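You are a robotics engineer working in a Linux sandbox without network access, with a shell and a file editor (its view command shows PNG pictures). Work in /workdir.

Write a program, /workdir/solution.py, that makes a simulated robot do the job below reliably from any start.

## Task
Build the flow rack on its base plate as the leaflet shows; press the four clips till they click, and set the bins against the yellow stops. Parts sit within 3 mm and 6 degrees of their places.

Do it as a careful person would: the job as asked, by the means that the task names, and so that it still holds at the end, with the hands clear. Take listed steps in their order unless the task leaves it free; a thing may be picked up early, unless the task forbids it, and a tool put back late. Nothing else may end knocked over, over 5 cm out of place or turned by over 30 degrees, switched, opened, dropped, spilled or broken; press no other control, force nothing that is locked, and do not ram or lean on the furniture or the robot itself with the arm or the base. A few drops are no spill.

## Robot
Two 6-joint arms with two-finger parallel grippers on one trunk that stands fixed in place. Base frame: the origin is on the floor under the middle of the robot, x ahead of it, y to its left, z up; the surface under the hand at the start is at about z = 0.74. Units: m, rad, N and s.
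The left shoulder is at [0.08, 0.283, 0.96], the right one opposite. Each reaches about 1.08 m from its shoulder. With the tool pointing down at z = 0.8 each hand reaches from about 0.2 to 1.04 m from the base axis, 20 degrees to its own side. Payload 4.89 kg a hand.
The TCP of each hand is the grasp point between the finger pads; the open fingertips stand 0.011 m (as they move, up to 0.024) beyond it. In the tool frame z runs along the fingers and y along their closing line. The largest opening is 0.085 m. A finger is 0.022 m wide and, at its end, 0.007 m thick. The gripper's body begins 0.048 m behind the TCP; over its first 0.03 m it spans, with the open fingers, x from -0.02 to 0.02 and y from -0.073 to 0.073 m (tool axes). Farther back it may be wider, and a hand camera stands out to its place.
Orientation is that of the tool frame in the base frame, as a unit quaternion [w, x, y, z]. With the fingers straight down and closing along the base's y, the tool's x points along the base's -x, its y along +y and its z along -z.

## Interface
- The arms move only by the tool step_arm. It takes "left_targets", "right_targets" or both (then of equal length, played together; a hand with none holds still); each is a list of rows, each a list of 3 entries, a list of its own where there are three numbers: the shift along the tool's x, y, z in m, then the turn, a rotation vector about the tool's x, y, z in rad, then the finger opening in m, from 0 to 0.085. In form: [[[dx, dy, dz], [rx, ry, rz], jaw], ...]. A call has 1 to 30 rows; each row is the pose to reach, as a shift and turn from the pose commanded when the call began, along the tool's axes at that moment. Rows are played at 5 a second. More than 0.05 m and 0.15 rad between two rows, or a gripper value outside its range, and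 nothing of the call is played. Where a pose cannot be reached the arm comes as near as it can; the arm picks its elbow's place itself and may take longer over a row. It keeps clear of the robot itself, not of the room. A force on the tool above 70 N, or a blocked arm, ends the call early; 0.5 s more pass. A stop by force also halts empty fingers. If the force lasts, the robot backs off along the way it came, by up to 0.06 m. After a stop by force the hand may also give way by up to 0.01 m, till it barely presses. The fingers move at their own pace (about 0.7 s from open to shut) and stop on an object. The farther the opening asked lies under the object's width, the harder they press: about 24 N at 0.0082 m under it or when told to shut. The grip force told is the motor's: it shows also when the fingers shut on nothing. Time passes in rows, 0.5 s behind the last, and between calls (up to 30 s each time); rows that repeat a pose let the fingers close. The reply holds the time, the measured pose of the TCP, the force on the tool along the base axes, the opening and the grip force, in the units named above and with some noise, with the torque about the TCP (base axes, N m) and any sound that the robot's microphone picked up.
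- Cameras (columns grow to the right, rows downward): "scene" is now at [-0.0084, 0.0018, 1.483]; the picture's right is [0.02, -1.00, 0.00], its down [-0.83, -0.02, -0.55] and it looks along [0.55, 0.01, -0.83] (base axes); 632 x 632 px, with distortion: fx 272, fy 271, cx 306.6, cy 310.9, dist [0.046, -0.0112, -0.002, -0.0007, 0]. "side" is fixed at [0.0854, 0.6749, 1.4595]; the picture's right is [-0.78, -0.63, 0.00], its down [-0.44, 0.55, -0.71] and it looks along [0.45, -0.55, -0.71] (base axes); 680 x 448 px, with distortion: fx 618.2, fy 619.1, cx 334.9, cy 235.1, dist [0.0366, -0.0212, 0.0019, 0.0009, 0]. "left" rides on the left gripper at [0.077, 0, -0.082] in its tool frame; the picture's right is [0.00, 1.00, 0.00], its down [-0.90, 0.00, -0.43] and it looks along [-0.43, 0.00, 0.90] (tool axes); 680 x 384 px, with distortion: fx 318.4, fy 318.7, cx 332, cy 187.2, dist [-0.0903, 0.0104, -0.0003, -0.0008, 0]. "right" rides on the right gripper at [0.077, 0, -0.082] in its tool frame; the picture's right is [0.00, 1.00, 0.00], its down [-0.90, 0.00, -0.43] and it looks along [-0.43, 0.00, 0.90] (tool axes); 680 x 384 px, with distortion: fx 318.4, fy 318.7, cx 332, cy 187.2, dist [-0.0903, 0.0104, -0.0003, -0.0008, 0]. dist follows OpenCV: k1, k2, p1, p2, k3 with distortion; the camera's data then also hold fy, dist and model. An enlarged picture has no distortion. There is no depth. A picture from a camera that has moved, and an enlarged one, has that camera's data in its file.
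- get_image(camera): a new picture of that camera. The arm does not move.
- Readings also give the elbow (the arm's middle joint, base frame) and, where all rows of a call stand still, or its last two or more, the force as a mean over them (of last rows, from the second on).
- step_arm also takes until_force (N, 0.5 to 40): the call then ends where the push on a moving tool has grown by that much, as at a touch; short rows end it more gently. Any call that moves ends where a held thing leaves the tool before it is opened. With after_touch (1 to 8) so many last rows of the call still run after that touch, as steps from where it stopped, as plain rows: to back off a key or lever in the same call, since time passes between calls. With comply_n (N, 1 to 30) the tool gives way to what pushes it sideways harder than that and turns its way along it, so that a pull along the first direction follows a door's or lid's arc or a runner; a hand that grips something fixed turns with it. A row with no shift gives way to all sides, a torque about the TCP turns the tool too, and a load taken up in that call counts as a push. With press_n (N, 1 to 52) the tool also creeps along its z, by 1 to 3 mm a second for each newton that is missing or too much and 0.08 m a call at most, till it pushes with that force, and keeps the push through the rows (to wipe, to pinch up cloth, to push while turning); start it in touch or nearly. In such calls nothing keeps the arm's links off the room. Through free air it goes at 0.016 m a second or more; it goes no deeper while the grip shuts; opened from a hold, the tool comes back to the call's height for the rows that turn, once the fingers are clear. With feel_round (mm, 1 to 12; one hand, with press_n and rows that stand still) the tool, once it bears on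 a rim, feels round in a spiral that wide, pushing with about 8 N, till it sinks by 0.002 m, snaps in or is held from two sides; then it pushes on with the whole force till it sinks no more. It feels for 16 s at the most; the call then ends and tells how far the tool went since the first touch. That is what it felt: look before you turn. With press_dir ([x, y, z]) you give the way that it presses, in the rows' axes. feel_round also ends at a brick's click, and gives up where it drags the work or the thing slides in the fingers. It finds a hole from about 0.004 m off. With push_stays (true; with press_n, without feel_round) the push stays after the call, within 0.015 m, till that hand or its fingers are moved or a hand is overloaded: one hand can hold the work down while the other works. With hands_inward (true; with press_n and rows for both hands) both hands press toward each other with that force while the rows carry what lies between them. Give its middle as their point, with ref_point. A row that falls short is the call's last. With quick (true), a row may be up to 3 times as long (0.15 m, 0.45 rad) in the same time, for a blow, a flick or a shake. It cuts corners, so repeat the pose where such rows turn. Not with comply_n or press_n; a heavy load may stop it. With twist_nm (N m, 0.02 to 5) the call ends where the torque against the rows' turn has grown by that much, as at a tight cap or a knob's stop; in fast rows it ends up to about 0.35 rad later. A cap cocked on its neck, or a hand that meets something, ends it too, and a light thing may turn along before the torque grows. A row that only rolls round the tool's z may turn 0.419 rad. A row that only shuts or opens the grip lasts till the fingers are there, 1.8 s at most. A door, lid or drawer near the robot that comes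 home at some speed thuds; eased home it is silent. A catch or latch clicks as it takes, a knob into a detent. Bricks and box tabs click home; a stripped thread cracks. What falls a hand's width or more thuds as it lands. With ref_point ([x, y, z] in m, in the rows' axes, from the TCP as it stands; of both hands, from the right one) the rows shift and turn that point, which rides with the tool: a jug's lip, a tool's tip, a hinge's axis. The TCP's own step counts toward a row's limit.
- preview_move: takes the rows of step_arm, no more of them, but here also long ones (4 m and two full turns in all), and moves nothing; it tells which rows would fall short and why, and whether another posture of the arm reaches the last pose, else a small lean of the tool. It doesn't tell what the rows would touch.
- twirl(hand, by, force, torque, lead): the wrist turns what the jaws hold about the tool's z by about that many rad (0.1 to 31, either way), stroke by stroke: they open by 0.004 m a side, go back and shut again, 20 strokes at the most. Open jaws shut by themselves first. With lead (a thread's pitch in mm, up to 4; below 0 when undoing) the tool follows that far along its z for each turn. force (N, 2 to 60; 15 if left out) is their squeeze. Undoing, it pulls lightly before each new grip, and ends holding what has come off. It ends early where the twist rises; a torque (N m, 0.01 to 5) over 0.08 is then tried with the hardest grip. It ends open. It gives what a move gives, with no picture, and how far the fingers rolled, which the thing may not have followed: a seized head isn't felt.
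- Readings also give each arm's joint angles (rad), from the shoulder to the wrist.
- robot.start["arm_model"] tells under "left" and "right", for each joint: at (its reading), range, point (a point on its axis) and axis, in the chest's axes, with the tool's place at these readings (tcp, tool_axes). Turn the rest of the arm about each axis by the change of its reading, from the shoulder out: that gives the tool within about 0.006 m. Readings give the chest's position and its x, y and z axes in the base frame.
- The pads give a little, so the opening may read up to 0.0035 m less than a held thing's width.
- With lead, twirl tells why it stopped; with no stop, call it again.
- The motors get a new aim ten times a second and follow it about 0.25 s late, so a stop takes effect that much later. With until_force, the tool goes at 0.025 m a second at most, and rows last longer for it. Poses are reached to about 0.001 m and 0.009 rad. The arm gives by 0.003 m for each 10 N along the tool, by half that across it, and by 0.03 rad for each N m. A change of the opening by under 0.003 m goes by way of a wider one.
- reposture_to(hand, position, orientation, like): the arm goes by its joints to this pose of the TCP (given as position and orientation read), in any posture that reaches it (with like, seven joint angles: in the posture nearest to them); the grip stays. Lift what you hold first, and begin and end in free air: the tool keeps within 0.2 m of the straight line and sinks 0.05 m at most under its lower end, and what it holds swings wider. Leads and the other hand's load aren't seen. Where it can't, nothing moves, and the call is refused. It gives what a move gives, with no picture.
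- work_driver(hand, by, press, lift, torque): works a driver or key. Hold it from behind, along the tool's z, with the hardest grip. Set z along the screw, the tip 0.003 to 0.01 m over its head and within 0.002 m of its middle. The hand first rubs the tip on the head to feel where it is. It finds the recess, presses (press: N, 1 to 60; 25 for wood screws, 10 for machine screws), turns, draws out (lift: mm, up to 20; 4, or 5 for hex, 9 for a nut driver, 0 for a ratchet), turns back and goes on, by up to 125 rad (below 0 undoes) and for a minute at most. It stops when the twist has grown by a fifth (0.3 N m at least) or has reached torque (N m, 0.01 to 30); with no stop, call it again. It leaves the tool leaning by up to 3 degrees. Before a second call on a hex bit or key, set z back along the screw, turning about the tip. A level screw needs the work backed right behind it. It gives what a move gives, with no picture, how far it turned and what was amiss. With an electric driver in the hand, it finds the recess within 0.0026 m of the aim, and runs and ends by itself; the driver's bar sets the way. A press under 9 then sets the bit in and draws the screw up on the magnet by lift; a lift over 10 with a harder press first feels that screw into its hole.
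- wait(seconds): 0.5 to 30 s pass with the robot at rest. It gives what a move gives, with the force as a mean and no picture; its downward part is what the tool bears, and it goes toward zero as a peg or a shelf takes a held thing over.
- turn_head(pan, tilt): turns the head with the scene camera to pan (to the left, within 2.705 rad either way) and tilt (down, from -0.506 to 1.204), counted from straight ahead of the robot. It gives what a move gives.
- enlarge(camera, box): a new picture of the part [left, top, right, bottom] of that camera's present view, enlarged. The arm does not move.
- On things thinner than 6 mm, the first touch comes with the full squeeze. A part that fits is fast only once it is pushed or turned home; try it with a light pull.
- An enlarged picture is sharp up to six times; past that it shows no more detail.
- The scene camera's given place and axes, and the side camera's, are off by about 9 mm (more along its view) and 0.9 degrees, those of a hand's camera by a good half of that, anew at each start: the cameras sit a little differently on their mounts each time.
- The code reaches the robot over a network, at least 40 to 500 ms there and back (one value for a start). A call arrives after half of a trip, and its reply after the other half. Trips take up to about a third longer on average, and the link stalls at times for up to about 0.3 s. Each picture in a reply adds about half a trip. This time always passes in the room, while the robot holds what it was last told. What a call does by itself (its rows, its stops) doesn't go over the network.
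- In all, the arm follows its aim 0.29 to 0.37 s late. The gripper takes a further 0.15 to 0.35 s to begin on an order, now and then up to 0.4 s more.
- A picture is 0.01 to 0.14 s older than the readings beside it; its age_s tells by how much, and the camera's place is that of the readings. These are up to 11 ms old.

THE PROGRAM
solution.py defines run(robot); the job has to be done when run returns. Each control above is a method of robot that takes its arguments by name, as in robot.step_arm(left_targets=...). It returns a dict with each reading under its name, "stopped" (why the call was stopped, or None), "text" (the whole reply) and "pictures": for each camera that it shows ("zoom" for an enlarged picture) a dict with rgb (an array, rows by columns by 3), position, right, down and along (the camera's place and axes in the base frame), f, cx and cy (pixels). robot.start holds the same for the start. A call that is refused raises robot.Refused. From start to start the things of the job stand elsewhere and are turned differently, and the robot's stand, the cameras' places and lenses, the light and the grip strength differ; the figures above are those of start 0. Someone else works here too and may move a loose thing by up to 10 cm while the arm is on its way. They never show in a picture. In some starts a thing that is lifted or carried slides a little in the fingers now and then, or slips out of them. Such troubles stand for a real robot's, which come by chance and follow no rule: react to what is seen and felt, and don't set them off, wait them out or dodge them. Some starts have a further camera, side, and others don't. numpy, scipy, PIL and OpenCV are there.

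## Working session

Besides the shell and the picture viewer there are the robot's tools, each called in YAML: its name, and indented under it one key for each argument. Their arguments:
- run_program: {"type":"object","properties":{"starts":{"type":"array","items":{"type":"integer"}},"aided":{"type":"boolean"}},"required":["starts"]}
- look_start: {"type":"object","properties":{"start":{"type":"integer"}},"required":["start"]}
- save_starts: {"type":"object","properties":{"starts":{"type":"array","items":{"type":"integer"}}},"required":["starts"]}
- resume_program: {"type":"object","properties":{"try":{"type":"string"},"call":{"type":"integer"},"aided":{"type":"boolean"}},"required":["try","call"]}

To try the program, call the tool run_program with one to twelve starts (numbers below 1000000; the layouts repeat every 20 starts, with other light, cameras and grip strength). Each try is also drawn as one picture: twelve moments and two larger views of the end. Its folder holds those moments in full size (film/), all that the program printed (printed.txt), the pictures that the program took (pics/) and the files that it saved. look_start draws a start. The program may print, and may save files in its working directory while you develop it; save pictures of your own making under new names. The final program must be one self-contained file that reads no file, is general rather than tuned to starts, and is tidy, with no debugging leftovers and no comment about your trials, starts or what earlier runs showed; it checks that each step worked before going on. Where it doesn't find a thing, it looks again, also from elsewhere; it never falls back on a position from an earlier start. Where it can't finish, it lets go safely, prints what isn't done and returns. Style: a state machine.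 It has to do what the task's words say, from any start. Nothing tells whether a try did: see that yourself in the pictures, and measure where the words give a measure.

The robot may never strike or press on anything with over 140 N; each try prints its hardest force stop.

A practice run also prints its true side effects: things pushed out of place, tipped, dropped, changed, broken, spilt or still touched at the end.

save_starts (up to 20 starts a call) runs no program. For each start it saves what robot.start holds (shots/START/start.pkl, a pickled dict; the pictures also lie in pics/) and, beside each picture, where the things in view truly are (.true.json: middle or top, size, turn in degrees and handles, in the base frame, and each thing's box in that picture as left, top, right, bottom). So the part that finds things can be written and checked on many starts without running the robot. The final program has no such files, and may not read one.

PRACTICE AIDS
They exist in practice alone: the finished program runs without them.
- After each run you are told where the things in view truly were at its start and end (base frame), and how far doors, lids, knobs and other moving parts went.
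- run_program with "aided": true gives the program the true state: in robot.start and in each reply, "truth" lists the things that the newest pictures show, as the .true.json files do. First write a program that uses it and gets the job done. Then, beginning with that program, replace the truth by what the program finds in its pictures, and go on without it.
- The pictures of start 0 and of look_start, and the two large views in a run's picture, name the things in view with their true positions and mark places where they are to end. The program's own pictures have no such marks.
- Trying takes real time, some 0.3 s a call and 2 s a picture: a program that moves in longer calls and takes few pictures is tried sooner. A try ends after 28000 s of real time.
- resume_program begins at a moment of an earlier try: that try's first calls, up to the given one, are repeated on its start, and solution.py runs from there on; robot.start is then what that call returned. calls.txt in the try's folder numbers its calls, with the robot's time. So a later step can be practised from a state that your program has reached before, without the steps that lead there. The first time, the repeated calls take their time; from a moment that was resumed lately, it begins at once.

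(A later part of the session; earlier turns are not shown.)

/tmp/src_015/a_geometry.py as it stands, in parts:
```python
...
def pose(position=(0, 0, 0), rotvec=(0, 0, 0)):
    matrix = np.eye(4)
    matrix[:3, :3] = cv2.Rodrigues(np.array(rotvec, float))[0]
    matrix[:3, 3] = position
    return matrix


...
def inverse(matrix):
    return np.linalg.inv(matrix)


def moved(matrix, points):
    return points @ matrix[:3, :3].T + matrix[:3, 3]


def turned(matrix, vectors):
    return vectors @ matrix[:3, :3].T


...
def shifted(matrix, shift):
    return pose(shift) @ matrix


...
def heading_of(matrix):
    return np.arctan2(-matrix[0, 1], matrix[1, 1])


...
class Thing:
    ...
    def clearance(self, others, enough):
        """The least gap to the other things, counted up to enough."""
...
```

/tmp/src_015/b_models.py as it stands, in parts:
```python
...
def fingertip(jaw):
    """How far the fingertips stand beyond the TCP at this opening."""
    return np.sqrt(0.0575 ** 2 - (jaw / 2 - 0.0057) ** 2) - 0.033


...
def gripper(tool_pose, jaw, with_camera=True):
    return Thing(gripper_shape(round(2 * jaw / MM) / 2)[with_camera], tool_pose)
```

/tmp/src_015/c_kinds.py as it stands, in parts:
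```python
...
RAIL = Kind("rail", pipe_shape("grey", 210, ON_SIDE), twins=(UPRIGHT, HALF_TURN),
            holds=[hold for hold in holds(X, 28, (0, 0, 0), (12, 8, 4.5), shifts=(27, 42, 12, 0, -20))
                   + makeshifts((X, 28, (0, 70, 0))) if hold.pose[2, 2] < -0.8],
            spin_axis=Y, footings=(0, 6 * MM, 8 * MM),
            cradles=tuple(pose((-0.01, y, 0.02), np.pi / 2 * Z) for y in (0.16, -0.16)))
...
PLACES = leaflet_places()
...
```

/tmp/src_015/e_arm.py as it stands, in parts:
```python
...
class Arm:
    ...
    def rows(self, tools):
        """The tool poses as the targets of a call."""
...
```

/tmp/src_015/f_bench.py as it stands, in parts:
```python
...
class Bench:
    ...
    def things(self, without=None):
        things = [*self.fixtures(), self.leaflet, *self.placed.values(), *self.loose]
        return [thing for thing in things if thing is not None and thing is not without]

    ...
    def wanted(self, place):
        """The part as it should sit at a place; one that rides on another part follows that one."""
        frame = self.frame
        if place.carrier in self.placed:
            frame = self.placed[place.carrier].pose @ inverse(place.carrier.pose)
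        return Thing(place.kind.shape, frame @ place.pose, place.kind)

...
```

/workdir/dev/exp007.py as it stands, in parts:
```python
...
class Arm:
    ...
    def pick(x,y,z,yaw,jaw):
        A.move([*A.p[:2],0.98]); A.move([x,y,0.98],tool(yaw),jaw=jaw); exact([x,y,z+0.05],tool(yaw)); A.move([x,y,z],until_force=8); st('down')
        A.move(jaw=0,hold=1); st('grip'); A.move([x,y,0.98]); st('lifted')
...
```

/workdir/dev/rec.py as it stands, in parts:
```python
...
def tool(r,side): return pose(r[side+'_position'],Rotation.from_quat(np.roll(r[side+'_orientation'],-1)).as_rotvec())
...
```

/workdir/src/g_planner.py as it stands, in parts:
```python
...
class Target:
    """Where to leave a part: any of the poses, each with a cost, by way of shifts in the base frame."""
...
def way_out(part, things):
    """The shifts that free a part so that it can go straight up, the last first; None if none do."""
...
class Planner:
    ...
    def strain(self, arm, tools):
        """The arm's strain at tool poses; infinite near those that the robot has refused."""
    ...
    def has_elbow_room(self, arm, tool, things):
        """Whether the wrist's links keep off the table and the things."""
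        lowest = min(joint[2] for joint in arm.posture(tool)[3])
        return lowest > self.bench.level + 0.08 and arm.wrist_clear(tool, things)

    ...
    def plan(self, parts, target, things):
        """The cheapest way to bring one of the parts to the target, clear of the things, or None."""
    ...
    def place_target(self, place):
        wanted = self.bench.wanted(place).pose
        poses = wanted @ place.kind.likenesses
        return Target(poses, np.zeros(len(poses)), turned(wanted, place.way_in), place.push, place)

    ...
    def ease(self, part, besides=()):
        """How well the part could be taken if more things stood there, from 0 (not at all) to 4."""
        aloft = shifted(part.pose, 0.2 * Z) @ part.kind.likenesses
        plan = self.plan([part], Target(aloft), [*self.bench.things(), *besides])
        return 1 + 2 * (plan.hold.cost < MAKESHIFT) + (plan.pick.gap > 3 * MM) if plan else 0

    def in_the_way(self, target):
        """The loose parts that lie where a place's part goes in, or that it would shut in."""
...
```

View /tmp/a.png

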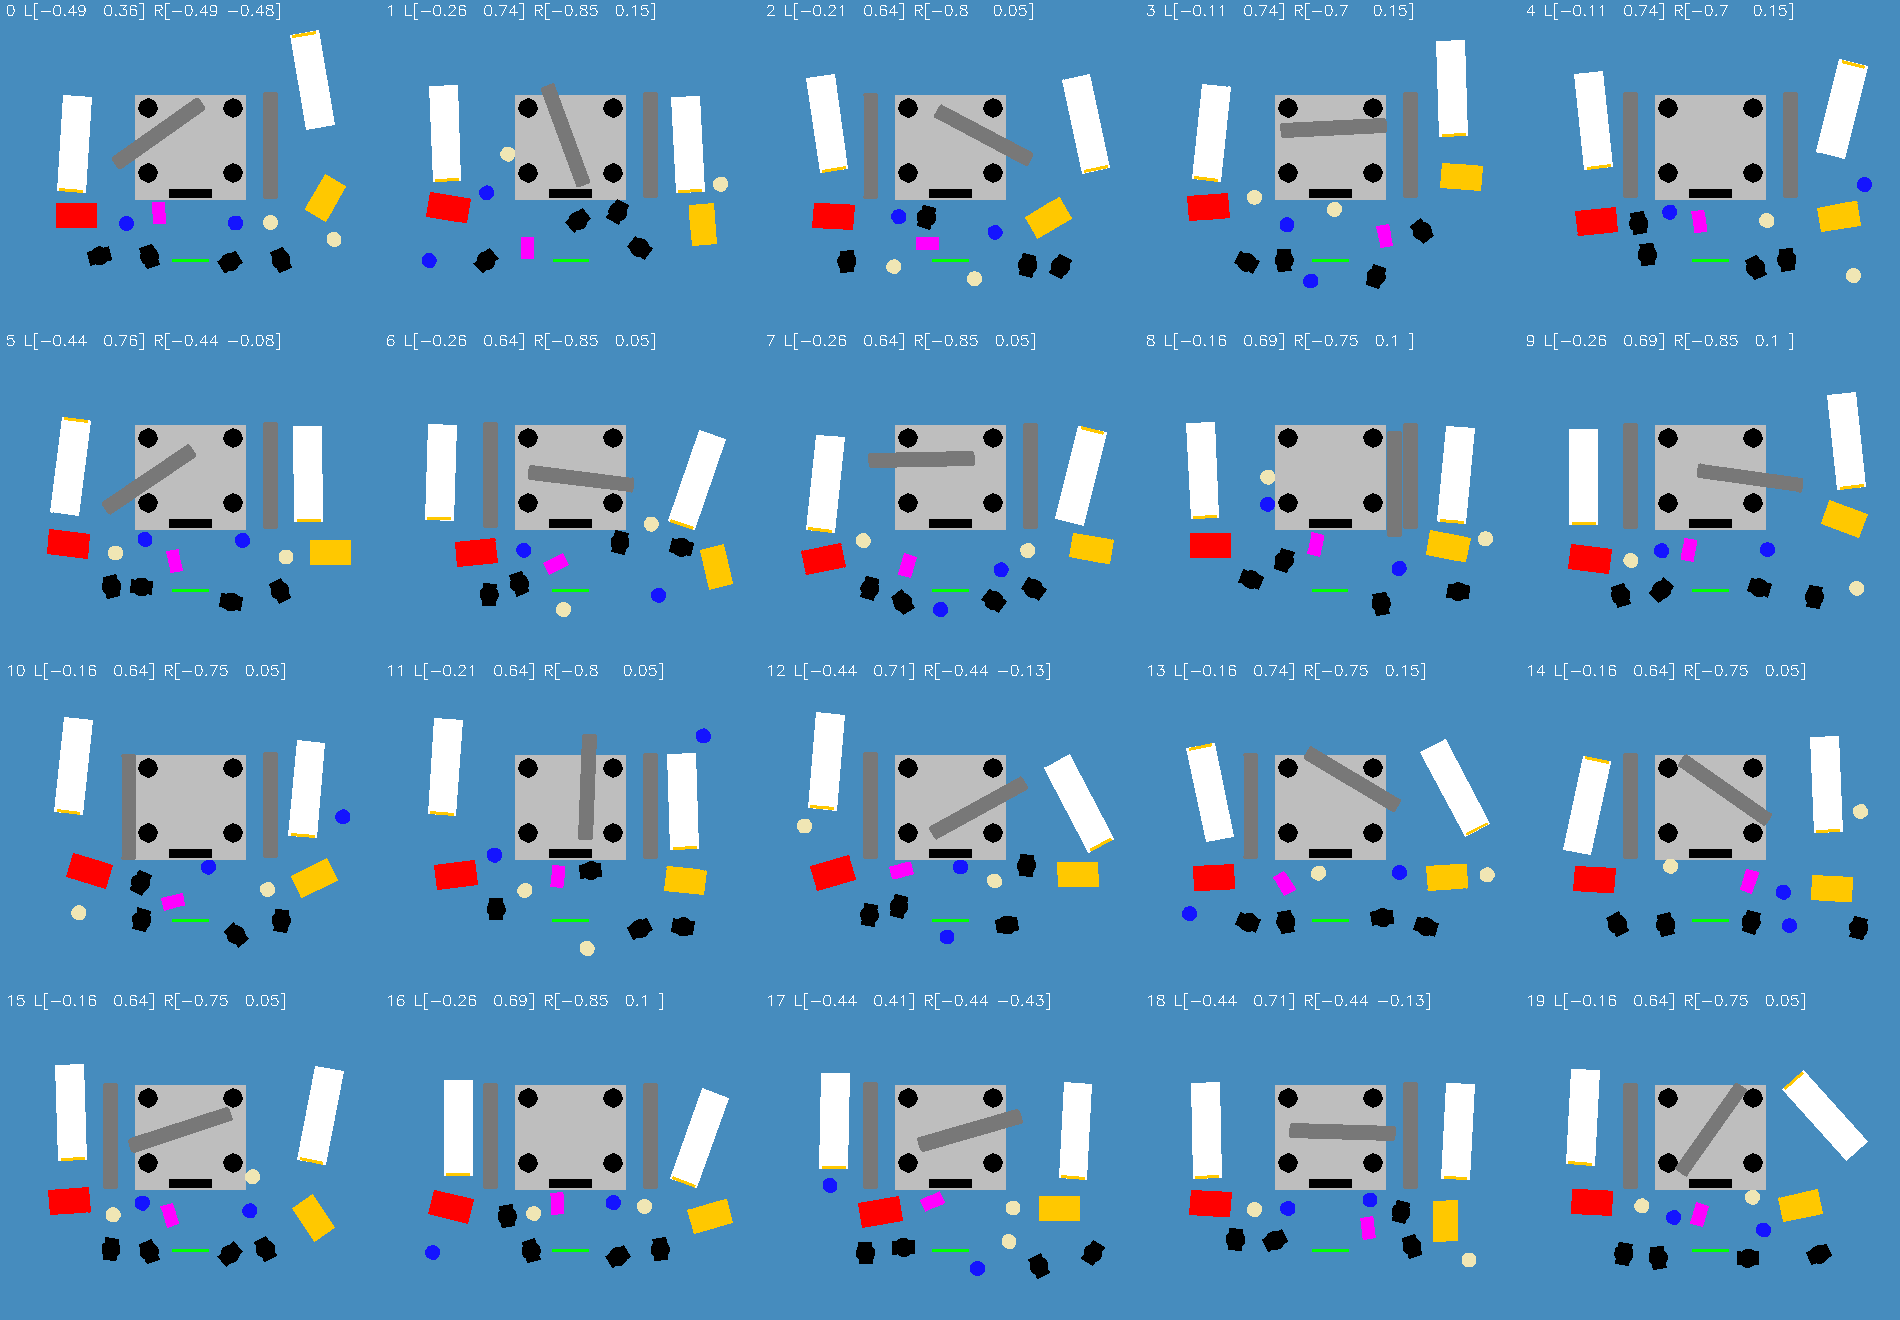

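```bash
cd /workdir; cat src/e_arm.py; cat dev/why.py | head -30
```

```text
# -------------------------------------------------------------------------------------------- arms

OPEN, SHUT = 0.085, 0.0
SQUEEZE = 12 * MM
DOWNWARD = turn(Y, np.pi)
CAMERA = pose((0.077, 0, -0.082), -0.445 * Y) @ turn(Z, np.pi / 2)
GAZE = 0.27
REST_BEARING = 2.2  # So far round that a resting arm's shoulder leaves room for the other hand.
FAST, BRISK, SLOW, GENTLE, CREEPING = np.array([45, 25, 15, 5, 2]) * MM


class Halted(Exception):
    """A step could not be carried through."""


def lookout(point, gaze, distance, heading):
    """The tool pose from which the camera sees the point past the fingers, looking along the gaze."""
    tool = turn_onto(-Z, gaze) @ turn(Z, heading) @ DOWNWARD @ turn(Y, GAZE)
    return shifted(tool, point - distance * gaze - turned(tool, CAMERA[:3, 3]))


class Arm:
    """One arm with its gripper and camera."""

    def __init__(self, robot, side):
        self.robot = robot
        self.side = side
        self.outward = 1 if side == "left" else -1
        self.shoulder = np.add(robot.start["chest position"], robot.start["arm_model"][side]["point"][0])
        self.rest = pose(self.shoulder, REST_BEARING * self.outward * Z) @ pose((0.35, 0, 0.17)) @ DOWNWARD
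        self.reply = robot.start
        self.aim = self.pose
        self.jaw = OPEN
        self.mount = np.eye(4)
        self.clicked = False

    def reading(self, name):
        return np.array(self.reply[f"{self.side}_{name}"])

    @property
    def pose(self):
        rotation = Rotation.from_quat(np.roll(self.reading("orientation"), -1))
        return pose(self.reading("position"), rotation.as_rotvec())

    @property
    def width(self):
        return float(np.clip(self.reading("grip_width"), SHUT, OPEN))

    @property
    def holding(self):
        return self.width > self.jaw + 1.2 * MM

    @property
    def resting(self):
        return apart(self.pose, self.rest)[0] < 0.03

    def bearing(self, point):
        x, y, _ = point - self.shoulder
        return np.arctan2(y, x)

    def outward_gaze(self, point, slant):
        """The direction that looks down at the point, slanting away from the shoulder."""
        return turned(turn(Z, self.bearing(point)) @ turn(Y, -slant), -Z)

    def posture(self, tools):
        """For tool poses: the arm's pan, the wrist's roll, the arm's span and the wrist's joints."""
        wrist = tools[..., :3, 3] - 0.242 * tools[..., :3, 2]
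        x, y, _ = np.moveaxis(wrist - self.shoulder, -1, 0)
        pan = np.arctan2(y, x) + self.outward * np.arcsin(0.134 / np.maximum(np.hypot(x, y), 0.134))
        ahead = np.stack([np.cos(pan), np.sin(pan), 0 * pan], -1)
        aside = np.cross(Z, ahead)
        pitch = np.arctan2(-np.sum(tools[..., :3, 2] * ahead, -1), -tools[..., 2, 2])[..., None]
        roll = np.arctan2(-np.sum(tools[..., :3, 0] * aside, -1), np.sum(tools[..., :3, 1] * aside, -1))
        bend = wrist + 0.1 * (np.sin(pitch) * Z - np.cos(pitch) * ahead)
        forearm = bend + 0.134 * self.outward * aside
        return pan, roll, length(forearm - self.shoulder), (wrist, bend, forearm)

    def strain(self, tools):
        """How awkward tool poses are for this arm; infinite where they are out of its reach."""
        _, roll, span, (wrist, _, _) = self.posture(tools)
        tilt = np.arccos(np.clip(-tools[..., 2, 2], -1, 1))
        nearness = length((tools[..., :3, 3] - self.shoulder)[..., :2])
        crossing = length((wrist - self.shoulder * (1, -1, 1))[..., :2])
        cost = (tilt / (15 * DEG) + 0.3 * abs(roll) + 3 * ramp(span, 0.72, 0.805) + 3 * ramp(span, 0.24, 0.13)
                + 3 * ramp(nearness, 0.28, 0.16) + 5 * ramp(crossing, 0.4, 0.22))
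        possible = (abs(roll) < 2.98) & (span > 0.13) & (span < 0.805) & (tilt < 66 * DEG)
        return np.where(possible, cost, np.inf)

    def wrist_clear(self, tool, things):
        """Whether the wrist's links keep off the things."""
        wrist, bend, forearm = self.posture(tool)[3]
        points = np.concatenate([np.linspace(wrist, bend, 3), np.linspace(bend, forearm, 4)])
        return all(thing.shape.distance(moved(inverse(thing.pose), points)).min() > 0.06
                   for thing in things if thing.bounds[1][2] > points[:, 2].min() - 0.06)

    def swing(self, start, end, step=FAST):
        """Poses from start to end on an arc round the shoulder, with the wrist's roll kept in range."""
        def coordinates(tool):
            x, y, z = tool[:3, 3] - self.shoulder
            lean = unit(np.cross(-Z, tool[:3, 2])) * np.arccos(np.clip(-tool[2, 2], -1, 1))
            unwound = sum(self.posture(tool)[:2])
            heading = unwound + wrapped(heading_of(pose(rotvec=-lean) @ tool) - unwound)
            return np.array([np.arctan2(y, x), np.hypot(x, y), z, heading, *lean])

        def tool_at(angle, radius, height, heading, *lean):
            position = self.shoulder + (radius * np.cos(angle), radius * np.sin(angle), height)
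            return pose(position, lean) @ turn(Z, heading) @ DOWNWARD

        first, last = coordinates(start), coordinates(end)
        way = length((last - first)[:3] * (max(first[1], last[1]), 1, 1))
        count = int(max(way / step, length((last - first)[3:]) / 0.12)) + 1
        return [tool_at(*values) for values in np.linspace(first, last, count + 1)]

    def rows(self, tools):
        """The tool poses as the targets of a call."""
        rows, rotvec = [], np.zeros(3)
        for tool in tools:
            step = inverse(self.aim) @ tool
            short = rotvec_of(step)
            both_ways = np.array([short, short - 2 * np.pi * unit(short)])
            rotvec = both_ways[length(both_ways - rotvec).argmin()]
            rows.append([step[:3, 3].tolist(), rotvec.tolist(), self.jaw])
        return {f"{self.side}_targets": rows}

    def can_follow(self, tools):
        return "fall short" not in self.robot.preview_move(**self.rows(thinned(np.array(tools), 30)))["text"]

    def reaches(self, tools):
        """Whether the robot lets this arm swing to the first of the poses and go on through the rest."""
        return self.can_follow([*thinned(np.array(self.swing(self.aim, tools[0])), 12), *tools[1:]])

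    def step(self, tools, **options):
        """One call that moves through the poses. Tells whether a touch that was asked for ended it."""
        self.reply = self.robot.step_arm(**self.rows(tools), **options)
        self.clicked |= any(sound in str(self.reply.get("heard")) for sound in ("snap", "click"))
        reason = self.reply["stopped"] or ("out of reach" in self.reply["text"] and "the arm fell short")
        self.aim = self.pose if reason else tools[-1]
        if reason and "as much as was asked" not in reason:
            raise Halted(reason)
        return bool(reason)

    def follow(self, tools, touch=None):
        """Moves through the poses and comes to rest. Tells whether a push of touch (N) ended the move."""
        options = {"until_force": touch} if touch else {}
        tools = np.array([*tools, tools[-1], tools[-1]])
        if any(self.step(leg, **options) for leg in np.array_split(tools, (len(tools) + 29) // 30)):
            return True
        self.aim = nudged(self.aim, 0.25 * change_between(self.aim, self.pose))
        return False

    def move_to(self, tool, step=SLOW, touch=None):
        return self.follow(line(self.aim, tool, step), touch)

    def feel_through(self, *tools, slack=0):
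        """Moves through the poses in what should be free air, but for a slack before the last."""
        if self.follow(path([self.aim, *tools], GENTLE), touch=5) and apart(self.pose, tools[-1])[0] > slack:
            raise Halted("the hand touched something on its way")

    def set_jaw(self, jaw):
        self.jaw = float(jaw)
        self.follow([self.aim])

    def view(self, points):
        """A view of the points from the hand's camera."""
        picture = enlarged(self.robot, self.side, self.pose @ CAMERA @ self.mount, points)
        told = camera_pose_of(picture)
        told[:3, 3] = moved(self.pose, CAMERA[:3, 3])
        return View(picture, told, [gripper(self.pose, self.width, with_camera=False)], self.mount)
"""why.py run: for each halted grasp/approach, the believed part against the truth"""
from rec import *
for run in sys.argv[1:]:
    R=load(run); S=states(run); F,M=calib(run); print(run)
    for k,(nm,a,b) in enumerate(S[:-1]):
        if (nm,S[k+1][0]) in (('grasp','recover'),('approach','search'),('seat','recover')):
            p=b['plan']; t=TH(p['part']); tr=true_of(R,a['n'] if nm!='approach' else b['n'],t,.05); r=reading_before(R,b['n'])
            print(' ',a['n'],nm,b['side'][0],t.kind.name,(moved(inverse(F),t.position)*1e3).round(),'up',t.pose[2,:3].round(2),f's{t.score:.2f}','err',None if tr is None else ((t.position-tr)*1e3).round(1),'w',round(p['width']*1e3),'tilt',round(np.degrees(np.arccos(-p['pick'][2,2].clip(-1,1)))),'tool off',(moved(inverse(p['put' if nm=='seat' else 'pick']),b['tool'][:3,3])*1e3).round(1),np.round(r[b['side']+'_ft_force']))
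```

```bash
cd /workdir/dev && export OMP_NUM_THREADS=1; cat > t8.py <<'EOF'
import sys; sys.argv=['x','8']
src=open('fake.py').read().split('for p in PLACES[10:13]')[0]; exec(src)
P=job.planner
import copy
all_=list(b.loose)
def setup(n):
    b.loose=list(all_); b.placed={}
    for p in PLACES[:n]:
        b.placed[p]=b.wanted(p); b.loose.remove([t for t in b.loose if t.kind is p.kind][0])
rails=[t for t in all_ if t.kind is RAIL]
for n in range(9):
    setup(n); out=[]
    for t in rails:
        aloft=shifted(t.pose,.2*Z)@t.kind.likenesses; pl=P.plan([t],Target(aloft),b.things())
        out.append(pl and (pl.arm.side,pl.hold.cost,round(pl.pick.gap*1e3,1),round(np.degrees(np.arccos(-pl.pick.tool[2,2]))),turned(inverse(F),pl.pick.tool[:3,2]).round(2).tolist()))
    print(n,out,[P.ease(t) for t in rails],[t.kind.name for t in P.in_the_way(P.place_target(PLACES[n]))])
setup(8)
print([way_out(t,b.things()) for t in rails])
EOF
python3 t8.py
```

```text
0 [None, None] [0, 0] []
1 [None, None] [0, 0] []
2 [None, None] [0, 0] []
3 [None, None] [0, 0] []
4 [None, None] [0, 0] []
5 [None, None] [0, 0] []
6 [None, None] [0, 0] []
7 [None, None] [0, 0] []
8 [None, None] [0, 0] []
[(), ()]
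```

```bash
cd /workdir/dev && export OMP_NUM_THREADS=1; cat > t8.py <<'EOF'
import sys; sys.argv=['x','8']
src=open('fake.py').read().split('for p in PLACES[10:13]')[0]; exec(src)
P=job.planner
all_=list(b.loose)
def setup(n):
    b.loose=list(all_); b.placed={}
    for p in PLACES[:n]:
        b.placed[p]=b.wanted(p); b.loose.remove([t for t in b.loose if t.kind is p.kind][0])
rails=[t for t in all_ if t.kind is RAIL]
print([moved(inverse(F),t.position)*1e3 for t in rails],[np.degrees(heading_of(inverse(F)@t.pose)) for t in rails])
setup(8)
for t in rails[1:]:
  others=b.things(without=t); rows=[]
  for arm in job.arms:
    for h in RAIL.holds:
      if h.pose[2,2]>-0.99 or h.cost not in (0,1.5,3.0,8): continue
      for L in t.kind.likenesses:
        tool=t.pose@L@h.pose; s=P.strain(arm,tool)
        if not np.isfinite(s): continue
        tip=moved(inverse(t.pose@L)@tool,fingertip(h.width)*Z)
        rows.append((arm.side,round(np.degrees(np.arcsin(turned(inverse(F),tool[:3,2])[1]))),(tip*1e3).round().tolist(),round(float(s),1),P.has_elbow_room(arm,tool,others),round(1e3*(gripper(tool,h.width).bottom-b.level),1),[round(1e3*gripper(tool,w).clearance(others,.01),1) for w in (h.width,h.width+.003)]))
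  for r_ in sorted(rows):
    if r_[2][1]>0 and r_[2][1] in(27,70) and r_[2][2]>-6: print(r_)
EOF
python3 t8.py; grep -n "def gripper" -B22 -A16 ../src/b_models.py; grep -n "def stand_shapes" -A12 ../src/b_models.py; ls ../runs | tail -40
```

```text
[array([ -27.1609, -127.9863,   14.    ]), array([ -10.1903, -160.5132,   20.    ])] [np.float64(90.0), np.float64(90.0)]
('left', -60, [-0.0, 27.0, -5.0], 4.4, np.False_, np.float64(-0.9), [np.float64(-13.2), np.float64(-12.7)])
('left', -60, [0.0, 27.0, -5.0], 4.5, np.False_, np.float64(-0.9), [np.float64(-13.2), np.float64(-12.7)])
('left', -60, [-0.0, 70.0, -5.0], 4.4, np.False_, np.float64(-1.2), [np.float64(-13.3), np.float64(-13.2)])
('left', -60, [0.0, 70.0, -5.0], 4.4, np.False_, np.float64(-1.2), [np.float64(-13.3), np.float64(-13.2)])
('left', -60, [-0.0, 70.0, -5.0], 4.5, np.False_, np.float64(-1.2), [np.float64(-13.3), np.float64(-13.2)])
('left', -60, [0.0, 70.0, -5.0], 4.6, np.False_, np.float64(-1.2), [np.float64(-13.1), np.float64(-12.5)])
('left', -45, [-0.0, 27.0, -5.0], 3.4, False, np.float64(2.0), [np.float64(-13.4), np.float64(-12.5)])
('left', -45, [-0.0, 27.0, -5.0], 3.6, False, np.float64(2.0), [np.float64(-13.4), np.float64(-12.5)])
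('left', -45, [-0.0, 70.0, -5.0], 3.4, False, np.float64(1.6), [np.float64(-13.0), np.float64(-12.9)])
('left', -45, [-0.0, 70.0, -5.0], 3.4, False, np.float64(1.6), [np.float64(-12.9), np.float64(-13.1)])
('left', -45, [-0.0, 70.0, -5.0], 3.5, False, np.float64(1.6), [np.float64(-13.1), np.float64(-13.1)])
('left', -45, [-0.0, 70.0, -5.0], 3.6, False, np.float64(1.6), [np.float64(-13.0), np.float64(-13.3)])
('left', -30, [-0.0, 27.0, -5.0], 2.6, True, np.float64(5.6), [np.float64(-9.9), np.float64(-11.4)])
('left', -30, [-0.0, 27.0, -4.0], 2.4, True, np.float64(5.6), [np.float64(-9.9), np.float64(-11.4)])
('left', -30, [-0.0, 70.0, -5.0], 2.3, True, np.float64(5.2), [np.float64(-12.0), np.float64(-12.0)])
('left', -30, [0.0, 70.0, -5.0], 2.4, True, np.float64(5.2), [np.float64(-9.9), np.float64(-11.4)])
('left', -30, [0.0, 70.0, -5.0], 2.5, True, np.float64(5.2), [np.float64(-9.9), np.float64(-11.4)])
('left', -30, [-0.0, 70.0, -5.0], 2.6, True, np.float64(5.2), [np.float64(-13.2), np.float64(-12.6)])
('left', -15, [0.0, 27.0, -4.0], 1.4, True, np.float64(10.2), [np.float64(-7.0), np.float64(-8.3)])
('left', -15, [0.0, 27.0, -4.0], 1.6, True, np.float64(10.2), [np.float64(-7.0), np.float64(-8.3)])
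('left', -15, [-0.0, 70.0, -5.0], 1.3, True, np.float64(9.7), [np.float64(-11.5), np.float64(-12.0)])
('left', -15, [0.0, 70.0, -5.0], 1.4, True, np.float64(9.7), [np.float64(-11.4), np.float64(-11.0)])
('left', -15, [0.0, 70.0, -5.0], 1.5, True, np.float64(9.7), [np.float64(-10.4), np.float64(-10.0)])
('left', -15, [-0.0, 70.0, -5.0], 1.6, True, np.float64(9.7), [np.float64(-11.6), np.float64(-12.0)])
('left', 0, [0.0, 27.0, -5.0], 2.1, True, np.float64(15.5), [np.float64(-3.2), np.float64(-4.0)])
('left', 0, [0.0, 27.0, -5.0], 2.7, True, np.float64(15.5), [np.float64(-3.2), np.float64(-4.0)])
('left', 0, [0.0, 70.0, -5.0], 2.0, True, np.float64(15.0), [np.float64(-3.5), np.float64(-4.4)])
('left', 0, [0.0, 70.0, -5.0], 2.1, True, np.float64(15.0), [np.float64(-3.5), np.float64(-4.4)])
('left', 0, [0.0, 70.0, -5.0], 2.8, True, np.float64(15.0), [np.float64(-6.4), np.float64(-6.9)])
('left', 0, [0.0, 70.0, -5.0], 3.0, True, np.float64(15.0), [np.float64(-6.5), np.float64(-6.0)])
('right', -60, [-0.0, 27.0, -5.0], 4.1, False, np.float64(-0.9), [np.float64(-13.2), np.float64(-12.7)])
('right', -60, [0.0, 27.0, -5.0], 4.8, False, np.float64(-0.9), [np.float64(-13.2), np.float64(-12.7)])
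('right', -60, [-0.0, 70.0, -5.0], 4.1, False, np.float64(-1.2), [np.float64(-13.3), np.float64(-13.2)])
('right', -60, [0.0, 70.0, -5.0], 4.1, False, np.float64(-1.2), [np.float64(-13.3), np.float64(-13.2)])
('right', -60, [-0.0, 70.0, -5.0], 4.8, False, np.float64(-1.2), [np.float64(-13.3), np.float64(-13.2)])
('right', -60, [0.0, 70.0, -5.0], 4.8, False, np.float64(-1.2), [np.float64(-13.1), np.float64(-12.5)])
('right', -45, [-0.0, 27.0, -5.0], 3.1, True, np.float64(2.0), [np.float64(-13.4), np.float64(-12.5)])
('right', -45, [-0.0, 27.0, -5.0], 3.8, True, np.float64(2.0), [np.float64(-13.4), np.float64(-12.5)])
('right', -45, [-0.0, 70.0, -5.0], 3.1, False, np.float64(1.6), [np.float64(-12.9), np.float64(-13.1)])
('right', -45, [-0.0, 70.0, -5.0], 3.1, True, np.float64(1.6), [np.float64(-13.0), np.float64(-12.9)])
('right', -45, [-0.0, 70.0, -5.0], 3.8, False, np.float64(1.6), [np.float64(-13.0), np.float64(-13.3)])
('right', -45, [-0.0, 70.0, -5.0], 3.8, True, np.float64(1.6), [np.float64(-13.1), np.float64(-13.1)])
('right', -30, [-0.0, 27.0, -5.0], 2.8, True, np.float64(5.6), [np.float64(-9.9), np.float64(-11.4)])
('right', -30, [-0.0, 27.0, -4.0], 2.1, True, np.float64(5.6), [np.float64(-9.9), np.float64(-11.4)])
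('right', -30, [-0.0, 70.0, -5.0], 2.1, True, np.float64(5.2), [np.float64(-12.0), np.float64(-12.0)])
('right', -30, [0.0, 70.0, -5.0], 2.1, True, np.float64(5.2), [np.float64(-9.9), np.float64(-11.4)])
('right', -30, [-0.0, 70.0, -5.0], 2.8, True, np.float64(5.2), [np.float64(-13.2), np.float64(-12.6)])
('right', -30, [0.0, 70.0, -5.0], 2.8, True, np.float64(5.2), [np.float64(-9.9), np.float64(-11.4)])
('right', -15, [0.0, 27.0, -4.0], 1.1, True, np.float64(10.2), [np.float64(-7.0), np.float64(-8.3)])
('right', -15, [0.0, 27.0, -4.0], 1.8, True, np.float64(10.2), [np.float64(-7.0), np.float64(-8.3)])
('right', -15, [0.0, 70.0, -5.0], 1.1, True, np.float64(9.7), [np.float64(-11.4), np.float64(-11.0)])
('right', -15, [-0.0, 70.0, -5.0], 1.7, True, np.float64(9.7), [np.float64(-11.5), np.float64(-12.0)])
('right', -15, [0.0, 70.0, -5.0], 1.8, True, np.float64(9.7), [np.float64(-10.4), np.float64(-10.0)])
('right', -15, [-0.0, 70.0, -5.0], 2.4, True, np.float64(9.7), [np.float64(-11.6), np.float64(-12.0)])
('right', 0, [0.0, 27.0, -5.0], 0.2, True, np.float64(15.5), [np.float64(-3.2), np.float64(-4.0)])
('right', 0, [0.0, 27.0, -5.0], 0.8, True, np.float64(15.5), [np.float64(-3.2), np.float64(-4.0)])
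('right', 0, [0.0, 70.0, -5.0], 0.2, True, np.float64(15.0), [np.float64(-3.5), np.float64(-4.4)])
('right', 0, [0.0, 70.0, -5.0], 0.8, True, np.float64(15.0), [np.float64(-3.5), np.float64(-4.4)])
('right', 0, [0.0, 70.0, -5.0], 1.5, True, np.float64(15.0), [np.float64(-6.4), np.float64(-6.9)])
('right', 0, [0.0, 70.0, -5.0], 2.1, True, np.float64(15.0), [np.float64(-6.5), np.float64(-6.0)])
('right', 15, [0.0, 27.0, -4.0], 1.2, True, np.float64(10.2), [np.float64(-0.7), np.float64(-1.4)])
('right', 15, [-0.0, 27.0, -4.0], 2.6, True, np.float64(10.2), [np.float64(-0.7), np.float64(-1.4)])
('right', 15, [0.0, 70.0, -5.0], 1.2, True, np.float64(9.7), [np.float64(-2.9), np.float64(-2.1)])
('right', 15, [0.0, 70.0, -5.0], 1.7, True, np.float64(9.7), [np.float64(-3.1), np.float64(-2.1)])
('right', 15, [-0.0, 70.0, -5.0], 3.4, True, np.float64(9.7), [np.float64(-3.1), np.float64(-2.0)])
('right', 15, [-0.0, 70.0, -5.0], 4.0, True, np.float64(9.7), [np.float64(-2.5), np.float64(-2.1)])
('right', 30, [-0.0, 27.0, -5.0], 2.4, True, np.float64(5.6), [np.float64(-0.8), np.float64(-1.1)])
('right', 30, [0.0, 27.0, -5.0], 4.6, True, np.float64(5.6), [np.float64(0.6), np.float64(0.0)])
('right', 30, [-0.0, 70.0, -5.0], 2.2, True, np.float64(5.2), [np.float64(-3.4), np.float64(-3.1)])
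('right', 30, [-0.0, 70.0, -5.0], 2.7, True, np.float64(5.2), [np.float64(-4.0), np.float64(-4.4)])
('right', 45, [-0.0, 27.0, -5.0], 4.7, True, np.float64(2.0), [np.float64(-1.5), np.float64(-1.4)])
('right', 45, [0.0, 27.0, -5.0], 6.7, True, np.float64(2.0), [np.float64(-1.4), np.float64(-1.4)])
('right', 45, [-0.0, 70.0, -5.0], 3.5, True, np.float64(1.6), [np.float64(-3.1), np.float64(-2.6)])
('right', 45, [-0.0, 70.0, -5.0], 3.8, True, np.float64(1.6), [np.float64(-3.8), np.float64(-2.9)])
('right', 60, [0.0, 27.0, -5.0], 7.0, True, np.float64(-0.9), [np.float64(-1.5), np.float64(-1.5)])
('right', 60, [0.0, 70.0, -5.0], 5.8, True, np.float64(-1.2), [np.float64(-2.2), np.float64(-2.0)])
('right', 60, [0.0, 70.0, -5.0], 6.1, True, np.float64(-1.2), [np.float64(-2.1), np.float64(-2.9)])
57-    slot = ("black", box((-113.9, -98.2), (-41.9, 41.9), (8, 21)))
58-    plate = ("grey", box((-117.8, 89.8), (-109.8, 109.8), (0, 8)))
59-    return Shape([plate, slot] + sockets, 4 * MM)
60-
61-
62-def stand_shapes():
63-    """The rails' cradles beside the plate and the sign's holder before it, in the rack's frame."""
64-    blocks = [("grey", np.concatenate([box(ends, (8, 19), (0, 6)), box(ends, (15.5, 19), (16,))]))
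65-              for ends in ((-88, -76), (56, 68))]
66-    cradle = [("grey", box((-88, 68), (-19, 19), (0, 3)))] + mirrored(blocks, Y)
67-    holder = (mirrored([("grey", box((2, 9), (-42, 42), (0, 17)))], X)
68-              + mirrored([("grey", box((-2, 2), (36, 42), (0, 17)))], Y))
69-    return [Shape([(colour, corners + shift) for colour, corners in solids], 4 * MM)
70-            for solids, shift in ((cradle, 0.16 * Y), (cradle, -0.16 * Y), (holder, -0.24 * X))]
71-
72-
73-def fingertip(jaw):
74-    """How far the fingertips stand beyond the TCP at this opening."""
75-    return np.sqrt(0.0575 ** 2 - (jaw / 2 - 0.0057) ** 2) - 0.033
76-
77-
78-@lru_cache(maxsize=None)
79:def gripper_shape(jaw_mm):
80-    """The gripper with its camera and wrist, in the tool's frame."""
81-    pad, tip = jaw_mm / 2, fingertip(jaw_mm * MM) / MM
82-    swing = np.arctan2(tip + 33, pad - 5.7) - np.arctan2(44, 37) - 0.13
83-    elbow_y, elbow_z = 30.6 + 31.8 * np.cos(swing), -83.5 + 31.8 * np.sin(swing)
84-    knuckle_y, knuckle_z = 25 + 1.02 * pad, tip - 47 - 0.1 * pad
85-    root = box((-14, 14), (pad + 1, pad + 14), (tip - 38, tip - 50))
86-    knuckle = box((-10, 10), (knuckle_y - 6, knuckle_y + 6), (knuckle_z - 5, knuckle_z + 5))
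87-    elbow = box((-10, 10), (elbow_y - 6, elbow_y + 7), (elbow_z - 10, elbow_z + 5))
88-    finger = [box((-11, 11), (pad, pad + 7), (tip, tip - 38)),
89-              np.concatenate([box((-7.5, 7.5), (pad + 7, pad + 11), (tip - 6,)),
90-                              box((-7.5, 7.5), (pad + 7, pad + 13.3), (tip - 11, tip - 38))]),
91-              np.concatenate([root, knuckle]),
92-              np.concatenate([knuckle, elbow]),
93-              np.concatenate([root, box((-20, 20), (7, 20), (-84, -70)),
94-                              box((-20, 20), (0.7 * pad + 3, 0.7 * pad + 16), (tip - 60,))])]
95-    body = [np.concatenate([box((-15, 15), (-20, 20), (-48,)), box((-15, 15), (-42, 42), (-75, -97))]),
96-            lathed([(38, -96), (40, -200)], 12),
97-            box((-55, -30), (-16, 16), (-80, -120))]
98-    camera = [prism([(61, -92), (85, -80), (97, -104), (74, -115)], 16),
99-              prism([(35, -112), (65, -99), (70, -109), (35, -123)], 8)]
100-    hand = mirrored([("black", c) for c in finger], Y) + [("black", c) for c in body]
101-    return Shape(hand, 3 * MM), Shape(hand + [("black", c) for c in camera], 3 * MM)
102-
103-
104:def gripper(tool_pose, jaw, with_camera=True):
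105-    return Thing(gripper_shape(round(2 * jaw / MM) / 2)[with_camera], tool_pose)
62:def stand_shapes():
63-    """The rails' cradles beside the plate and the sign's holder before it, in the rack's frame."""
64-    blocks = [("grey", np.concatenate([box(ends, (8, 19), (0, 6)), box(ends, (15.5, 19), (16,))]))
65-              for ends in ((-88, -76), (56, 68))]
66-    cradle = [("grey", box((-88, 68), (-19, 19), (0, 3)))] + mirrored(blocks, Y)
67-    holder = (mirrored([("grey", box((2, 9), (-42, 42), (0, 17)))], X)
68-              + mirrored([("grey", box((-2, 2), (36, 42), (0, 17)))], Y))
69-    return [Shape([(colour, corners + shift) for colour, corners in solids], 4 * MM)
70-            for solids, shift in ((cradle, 0.16 * Y), (cradle, -0.16 * Y), (holder, -0.24 * X))]
71-
72-
73-def fingertip(jaw):
74-    """How far the fingertips stand beyond the TCP at this opening."""
002_start0
003_start0
004_start0
005_start0
006_start100
006_start105
006_start118
007_start0
008_start1
008_start3
008_start5
008_start8
009_start0
009_start10
009_start12
009_start13
009_start16
009_start18
009_start2
009_start3
009_start4
009_start6
009_start7
009_start9
010_start11
010_start12
010_start13
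010_start14
010_start15
010_start5
010_start6
012_start0
012_start1
012_start16
012_start17
012_start18
012_start19
013_start18
014_start5
```

```bash
cd /workdir; grep -i "rail" runs/008_start8/log.txt | cut -c1-220; tail -3 runs/008_start8/log.txt | cut -c1-250; cat runs/008_start8/printed.txt | head; ls runs/008_start8
```

```text
#224    478+0   c4.1  choose   rail (back) right rail at [769.9, -82.7, 761.7] -> rail (back) h3.0 w28 tilt 15/0 gap 6.0/6.0
#242    518+0   c0.7  choose   rail (front) right rail at [732.3, -69.6, 753.7] -> rail (front) h3.0 w28 tilt 0/0 gap 6.0/6.0
#430    895+0   c0.0  choose   None >INSPECT 
#430    895+25  c1.6  inspect  cre0.89/0.2 cre0.42/0.4 blu0.72/0.1 blu0.80/0.4 sad0.88/0.4 sad0.84/0.5 sad0.85/0.9 sad0.86/0.4 rai0.84/0.7 rai0.87/0.8 cli0.91/0.5 cli0.71/0.4 cli0.83/0.4 cli0.76/0.2 tra0.73/0.9 tra0.55/0.7 yel0.82/2.1 red0.78/1.9 sig
#441    919+9   c0.0  withdraw 
saddle (back right), grasp: the fingers closed to 0 mm
The flow rack is built.
calls.txt
film
film.png
frame.npy
log.txt
pics
printed.txt
rec.pkl
solution.py
states.pkl
```

```bash
cd /workdir; sed -n '/def next_plan/,/def is_free/p' runs/008_start8/solution.py; sed -n '/^#224/,/^#260/p' runs/008_start8/log.txt | cut -c1-200 | head -18; cd dev; python3 rec.py 008_start8 224 236 | cut -c1-220
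```

```text
    def next_plan(self, place):
        """A plan that fills the place, or else one that clears the way for it or turns its part up."""
        bench, target = self.bench, self.place_target(place)
        blocking, hands = sorted(self.in_the_way(target), key=lambda part: -part.top), []
        parts = [part for part in blocking or bench.loose if part.kind is place.kind]
        if len(blocking) < 2 and (plan := self.plan(parts, target, bench.things())):
            return plan
        movable = [part for part in bench.loose if self.can_lift(part)]
        if plan := self.plan(parts, target, [thing for thing in bench.things() if thing not in movable]):
            hands = [gripper(backed(stance.tool, distance), stance.jaw)
                     for stance in (plan.pick, plan.put) for distance in (0, *PROBED)]
            blocking += [part for part in movable if part is not plan.part
                         and part.clearance(hands, FINGER_GAPS[0]) < LEAST_GAP]
        return first_of(self.set_aside(part, hands) for part in blocking + parts if part in movable)

    def is_free(self, arm, tool, load=None):
#224    478+0   c4.1  choose   rail (back) right rail at [769.9, -82.7, 761.7] -> rail (back) h3.0 w28 tilt 15/0 gap 6.0/6.0
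#226    478+10  c0.2  approach s0.67->0.87 [-1.6, 1.5, 0.0]
#228    488+14  c0.0  grasp    w28.2
#234    502+6   c0.1  carry    
#235    507+0   c0.3  align    inhand [-0.0, 0.2, 0.9] [0.0, -0.3, 0.2] s0.58
#236    507+7   c0.0  seat     off [0.8, 0.3, 1.2] [-0.5, -0.1, 0.0] F[0.1, 0.7, 1.1] click False
#239    514+4   c0.0  release  >VERIFY 
#241    518+0   c0.2  verify   >CHOOSE s0.84 [0.7, -0.2, 0.0] [0.0, 0.0, 0.0]
#242    518+0   c0.7  choose   rail (front) right rail at [732.3, -69.6, 753.7] -> rail (front) h3.0 w28 tilt 0/0 gap 6.0/6.0
#244    518+6   c0.1  approach s0.61->0.90 [0.2, 0.1, 0.0]
#246    524+11  c0.0  grasp    w27.5
#250    535+6   c0.1  carry    
#251    541+0   c0.4  align    inhand [-0.2, 0.3, -1.4] [-0.0, -0.7, -0.1] s0.86
#252    541+8   c0.0  seat     off [-1.4, -0.1, 1.3] [0.3, 0.1, 0.2] F[-1.4, -0.3, 0.5] click False
#256    549+4   c0.0  release  >VERIFY 
#258    554+0   c0.2  verify   >CHOOSE s0.87 [0.8, 0.1, 0.0] [0.0, 0.0, 0.0]
#259    554+0   c0.2  choose   clip (back left) right clip at [330.2, 41.0, 752.2] -> clip (back left) h0.0 w43 tilt 0/0 gap 6.0/6.0
#261    554+4   c0.1  approach s0.74->0.83 [0.2, 0.4, 0.0]
224 enlarge {'camera': 'right', 'box': [276, 101, 398, 214]}
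225 preview_move every row is in reach
226 preview_move every row is in reach
227 t488 r 18 rows [-107.4   29.2   56.2] j85  -> [ 772.1 -124.1  876.6] F [0.6 0.  0.7] w85.1  
228 enlarge {'camera': 'right', 'box': [230, 0, 426, 360]}
229 t490 r 3 rows [-0.6  2.2  0.1] j31  -> [ 771.7 -122.4  876.5] F [-0.3  0.4  0.2] w30.7  
230 t494 r 15 rows [ 0.4  0.6 64.7] j31 {'until_force': 4} -> [ 759.3 -110.2  815.1] F [-0.2 -0.5  0.4] w30.7  
231 t497 r 10 rows [ 0.2 -0.2 35.9] j31 {'until_force': 5} -> [ 752.1 -103.2  780.2] F [-1.   0.4 -0.1] w30.7  
232 t498 r 3 rows [ 0.  -0.8 -0.5] j31 {'until_force': 5} -> [ 752.2 -103.2  780.3] F [0.7 0.4 0.9] w30.7  
233 t500 r 3 rows [ 0.1 -0.7 -0.3] j31 {'until_force': 5} -> [ 753.  -103.9  780.9] F [0.1 0.3 0.3] w30.7  
234 t502 r 3 rows [ 0. -0.  0.] j0  -> [ 753.1 -103.9  780.9] F [ 0.2 -0.3  1.1] w28.2  
235 t507 r 24 rows [-102.8  222.5  -89.8] j0  -> [689.5 103.4 924.3] F [ 0.2  0.  -1.4] w28.2  
236 enlarge {'camera': 'right', 'box': [245, 0, 425, 384]}
```

```bash
cd /workdir/dev && export OMP_NUM_THREADS=1; python3 - <<'EOF'
exec(open('t8.py').read().split('for t in rails[1:]')[0])
t=rails[1]; others=b.things(without=t); arm=job.arms[1]; rows=[]
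for h in RAIL.holds:
  if h.cost>=8: continue
  for L in t.kind.likenesses:
    tool=t.pose@L@h.pose; s=P.strain(arm,tool)
    if not np.isfinite(s): continue
    tip=moved(inverse(t.pose@L)@tool,fingertip(h.width)*Z)
    if tip[2]<-.006: continue
    c=[(round(1e3*gripper(tool,h.width+.003).clearance([o],.01),1).item(),o.kind.name if o.kind else 'stand') for o in others]
    if min(c)[0]>-1.2: rows.append((turned(inverse(F),tool[:3,2]).round(2).tolist(),(tip*1e3).round().tolist(),round(float(s),1),sorted(c)[:3]))
for r_ in sorted(rows): print(r_)
EOF
```

```text
[array([ -27.1609, -127.9863,   14.    ]), array([ -10.1903, -160.5132,   20.    ])] [np.float64(90.0), np.float64(90.0)]Traceback (most recent call last):
  File "<stdin>", line 10, in <module>
AttributeError: 'float' object has no attribute 'item'
```

```bash
cd /workdir/dev && export OMP_NUM_THREADS=1; python3 - <<'EOF'
exec(open('t8.py').read().split('for t in rails[1:]')[0])
t=rails[1]; others=b.things(without=t); arm=job.arms[1]; rows=[]
for h in RAIL.holds:
  if h.cost>=8: continue
  for L in t.kind.likenesses:
    tool=t.pose@L@h.pose; s=P.strain(arm,tool)
    if not np.isfinite(s): continue
    tip=moved(inverse(t.pose@L)@tool,fingertip(h.width)*Z)
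    if tip[2]<-.006: continue
    c=[(round(float(1e3*gripper(tool,h.width+.003).clearance([o],.01)),1),o.kind.name if o.kind else 'stand') for o in others]
    if min(c)[0]>-1.2: rows.append((turned(inverse(F),tool[:3,2]).round(2).tolist(),(moved(inverse(F)@tool,fingertip(h.width)*Z)*1e3).round().tolist(),round(float(s),1),sorted(c)[:3]))
for r_ in sorted(rows)[::2]: print(r_)
EOF
```

```text
[array([ -27.1609, -127.9863,   14.    ]), array([ -10.1903, -160.5132,   20.    ])] [np.float64(90.0), np.float64(90.0)]
([-0.26, 0.48, -0.84], [-31.0, -158.0, 16.0], 6.2, [(-0.9, 'track'), (-0.3, 'stand'), (0.9, 'rail')])
([-0.0, 0.5, -0.87], [-37.0, -158.0, 16.0], 2.4, [(-1.1, 'track'), (2.1, 'stand'), (3.6, 'rail')])
([-0.0, 0.5, -0.87], [-30.0, -158.0, 16.0], 3.2, [(-1.1, 'track'), (2.1, 'stand'), (3.6, 'rail')])
([-0.0, 0.5, -0.87], [-22.0, -158.0, 16.0], 2.9, [(-1.0, 'track'), (2.1, 'stand'), (3.6, 'rail')])
([-0.0, 0.5, -0.87], [-10.0, -158.0, 16.0], 3.3, [(-0.7, 'track'), (2.1, 'stand'), (3.6, 'rail')])
([-0.0, 0.5, -0.87], [-10.0, -158.0, 16.0], 3.8, [(-0.6, 'track'), (2.1, 'stand'), (3.6, 'rail')])
([-0.0, 0.5, -0.87], [2.0, -158.0, 16.0], 4.1, [(-0.2, 'track'), (2.1, 'stand'), (3.6, 'rail')])
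([-0.0, 0.5, -0.87], [10.0, -158.0, 16.0], 3.9, [(-0.6, 'track'), (2.1, 'stand'), (3.6, 'rail')])
([-0.0, 0.5, -0.87], [17.0, -158.0, 16.0], 4.6, [(0.0, 'track'), (2.1, 'stand'), (3.6, 'rail')])
([-0.0, 0.5, -0.87], [32.0, -158.0, 16.0], 5.1, [(0.3, 'track'), (2.1, 'stand'), (3.6, 'rail')])
([0.26, 0.48, -0.84], [-36.0, -158.0, 16.0], 2.9, [(-1.1, 'track'), (-0.3, 'stand'), (0.9, 'rail')])
([0.26, 0.48, -0.84], [-29.0, -158.0, 16.0], 3.0, [(-1.0, 'track'), (-0.3, 'stand'), (0.9, 'rail')])
([0.26, 0.48, -0.84], [-21.0, -158.0, 16.0], 2.9, [(-1.0, 'track'), (-0.3, 'stand'), (0.9, 'rail')])
([0.26, 0.48, -0.84], [11.0, -158.0, 16.0], 2.9, [(-0.3, 'stand'), (-0.1, 'track'), (0.9, 'rail')])
([0.26, 0.48, -0.84], [18.0, -158.0, 16.0], 3.0, [(-0.3, 'stand'), (-0.2, 'track'), (0.9, 'rail')])
([0.26, 0.48, -0.84], [33.0, -158.0, 16.0], 3.0, [(-0.3, 'stand'), (0.7, 'track'), (0.9, 'rail')])
```

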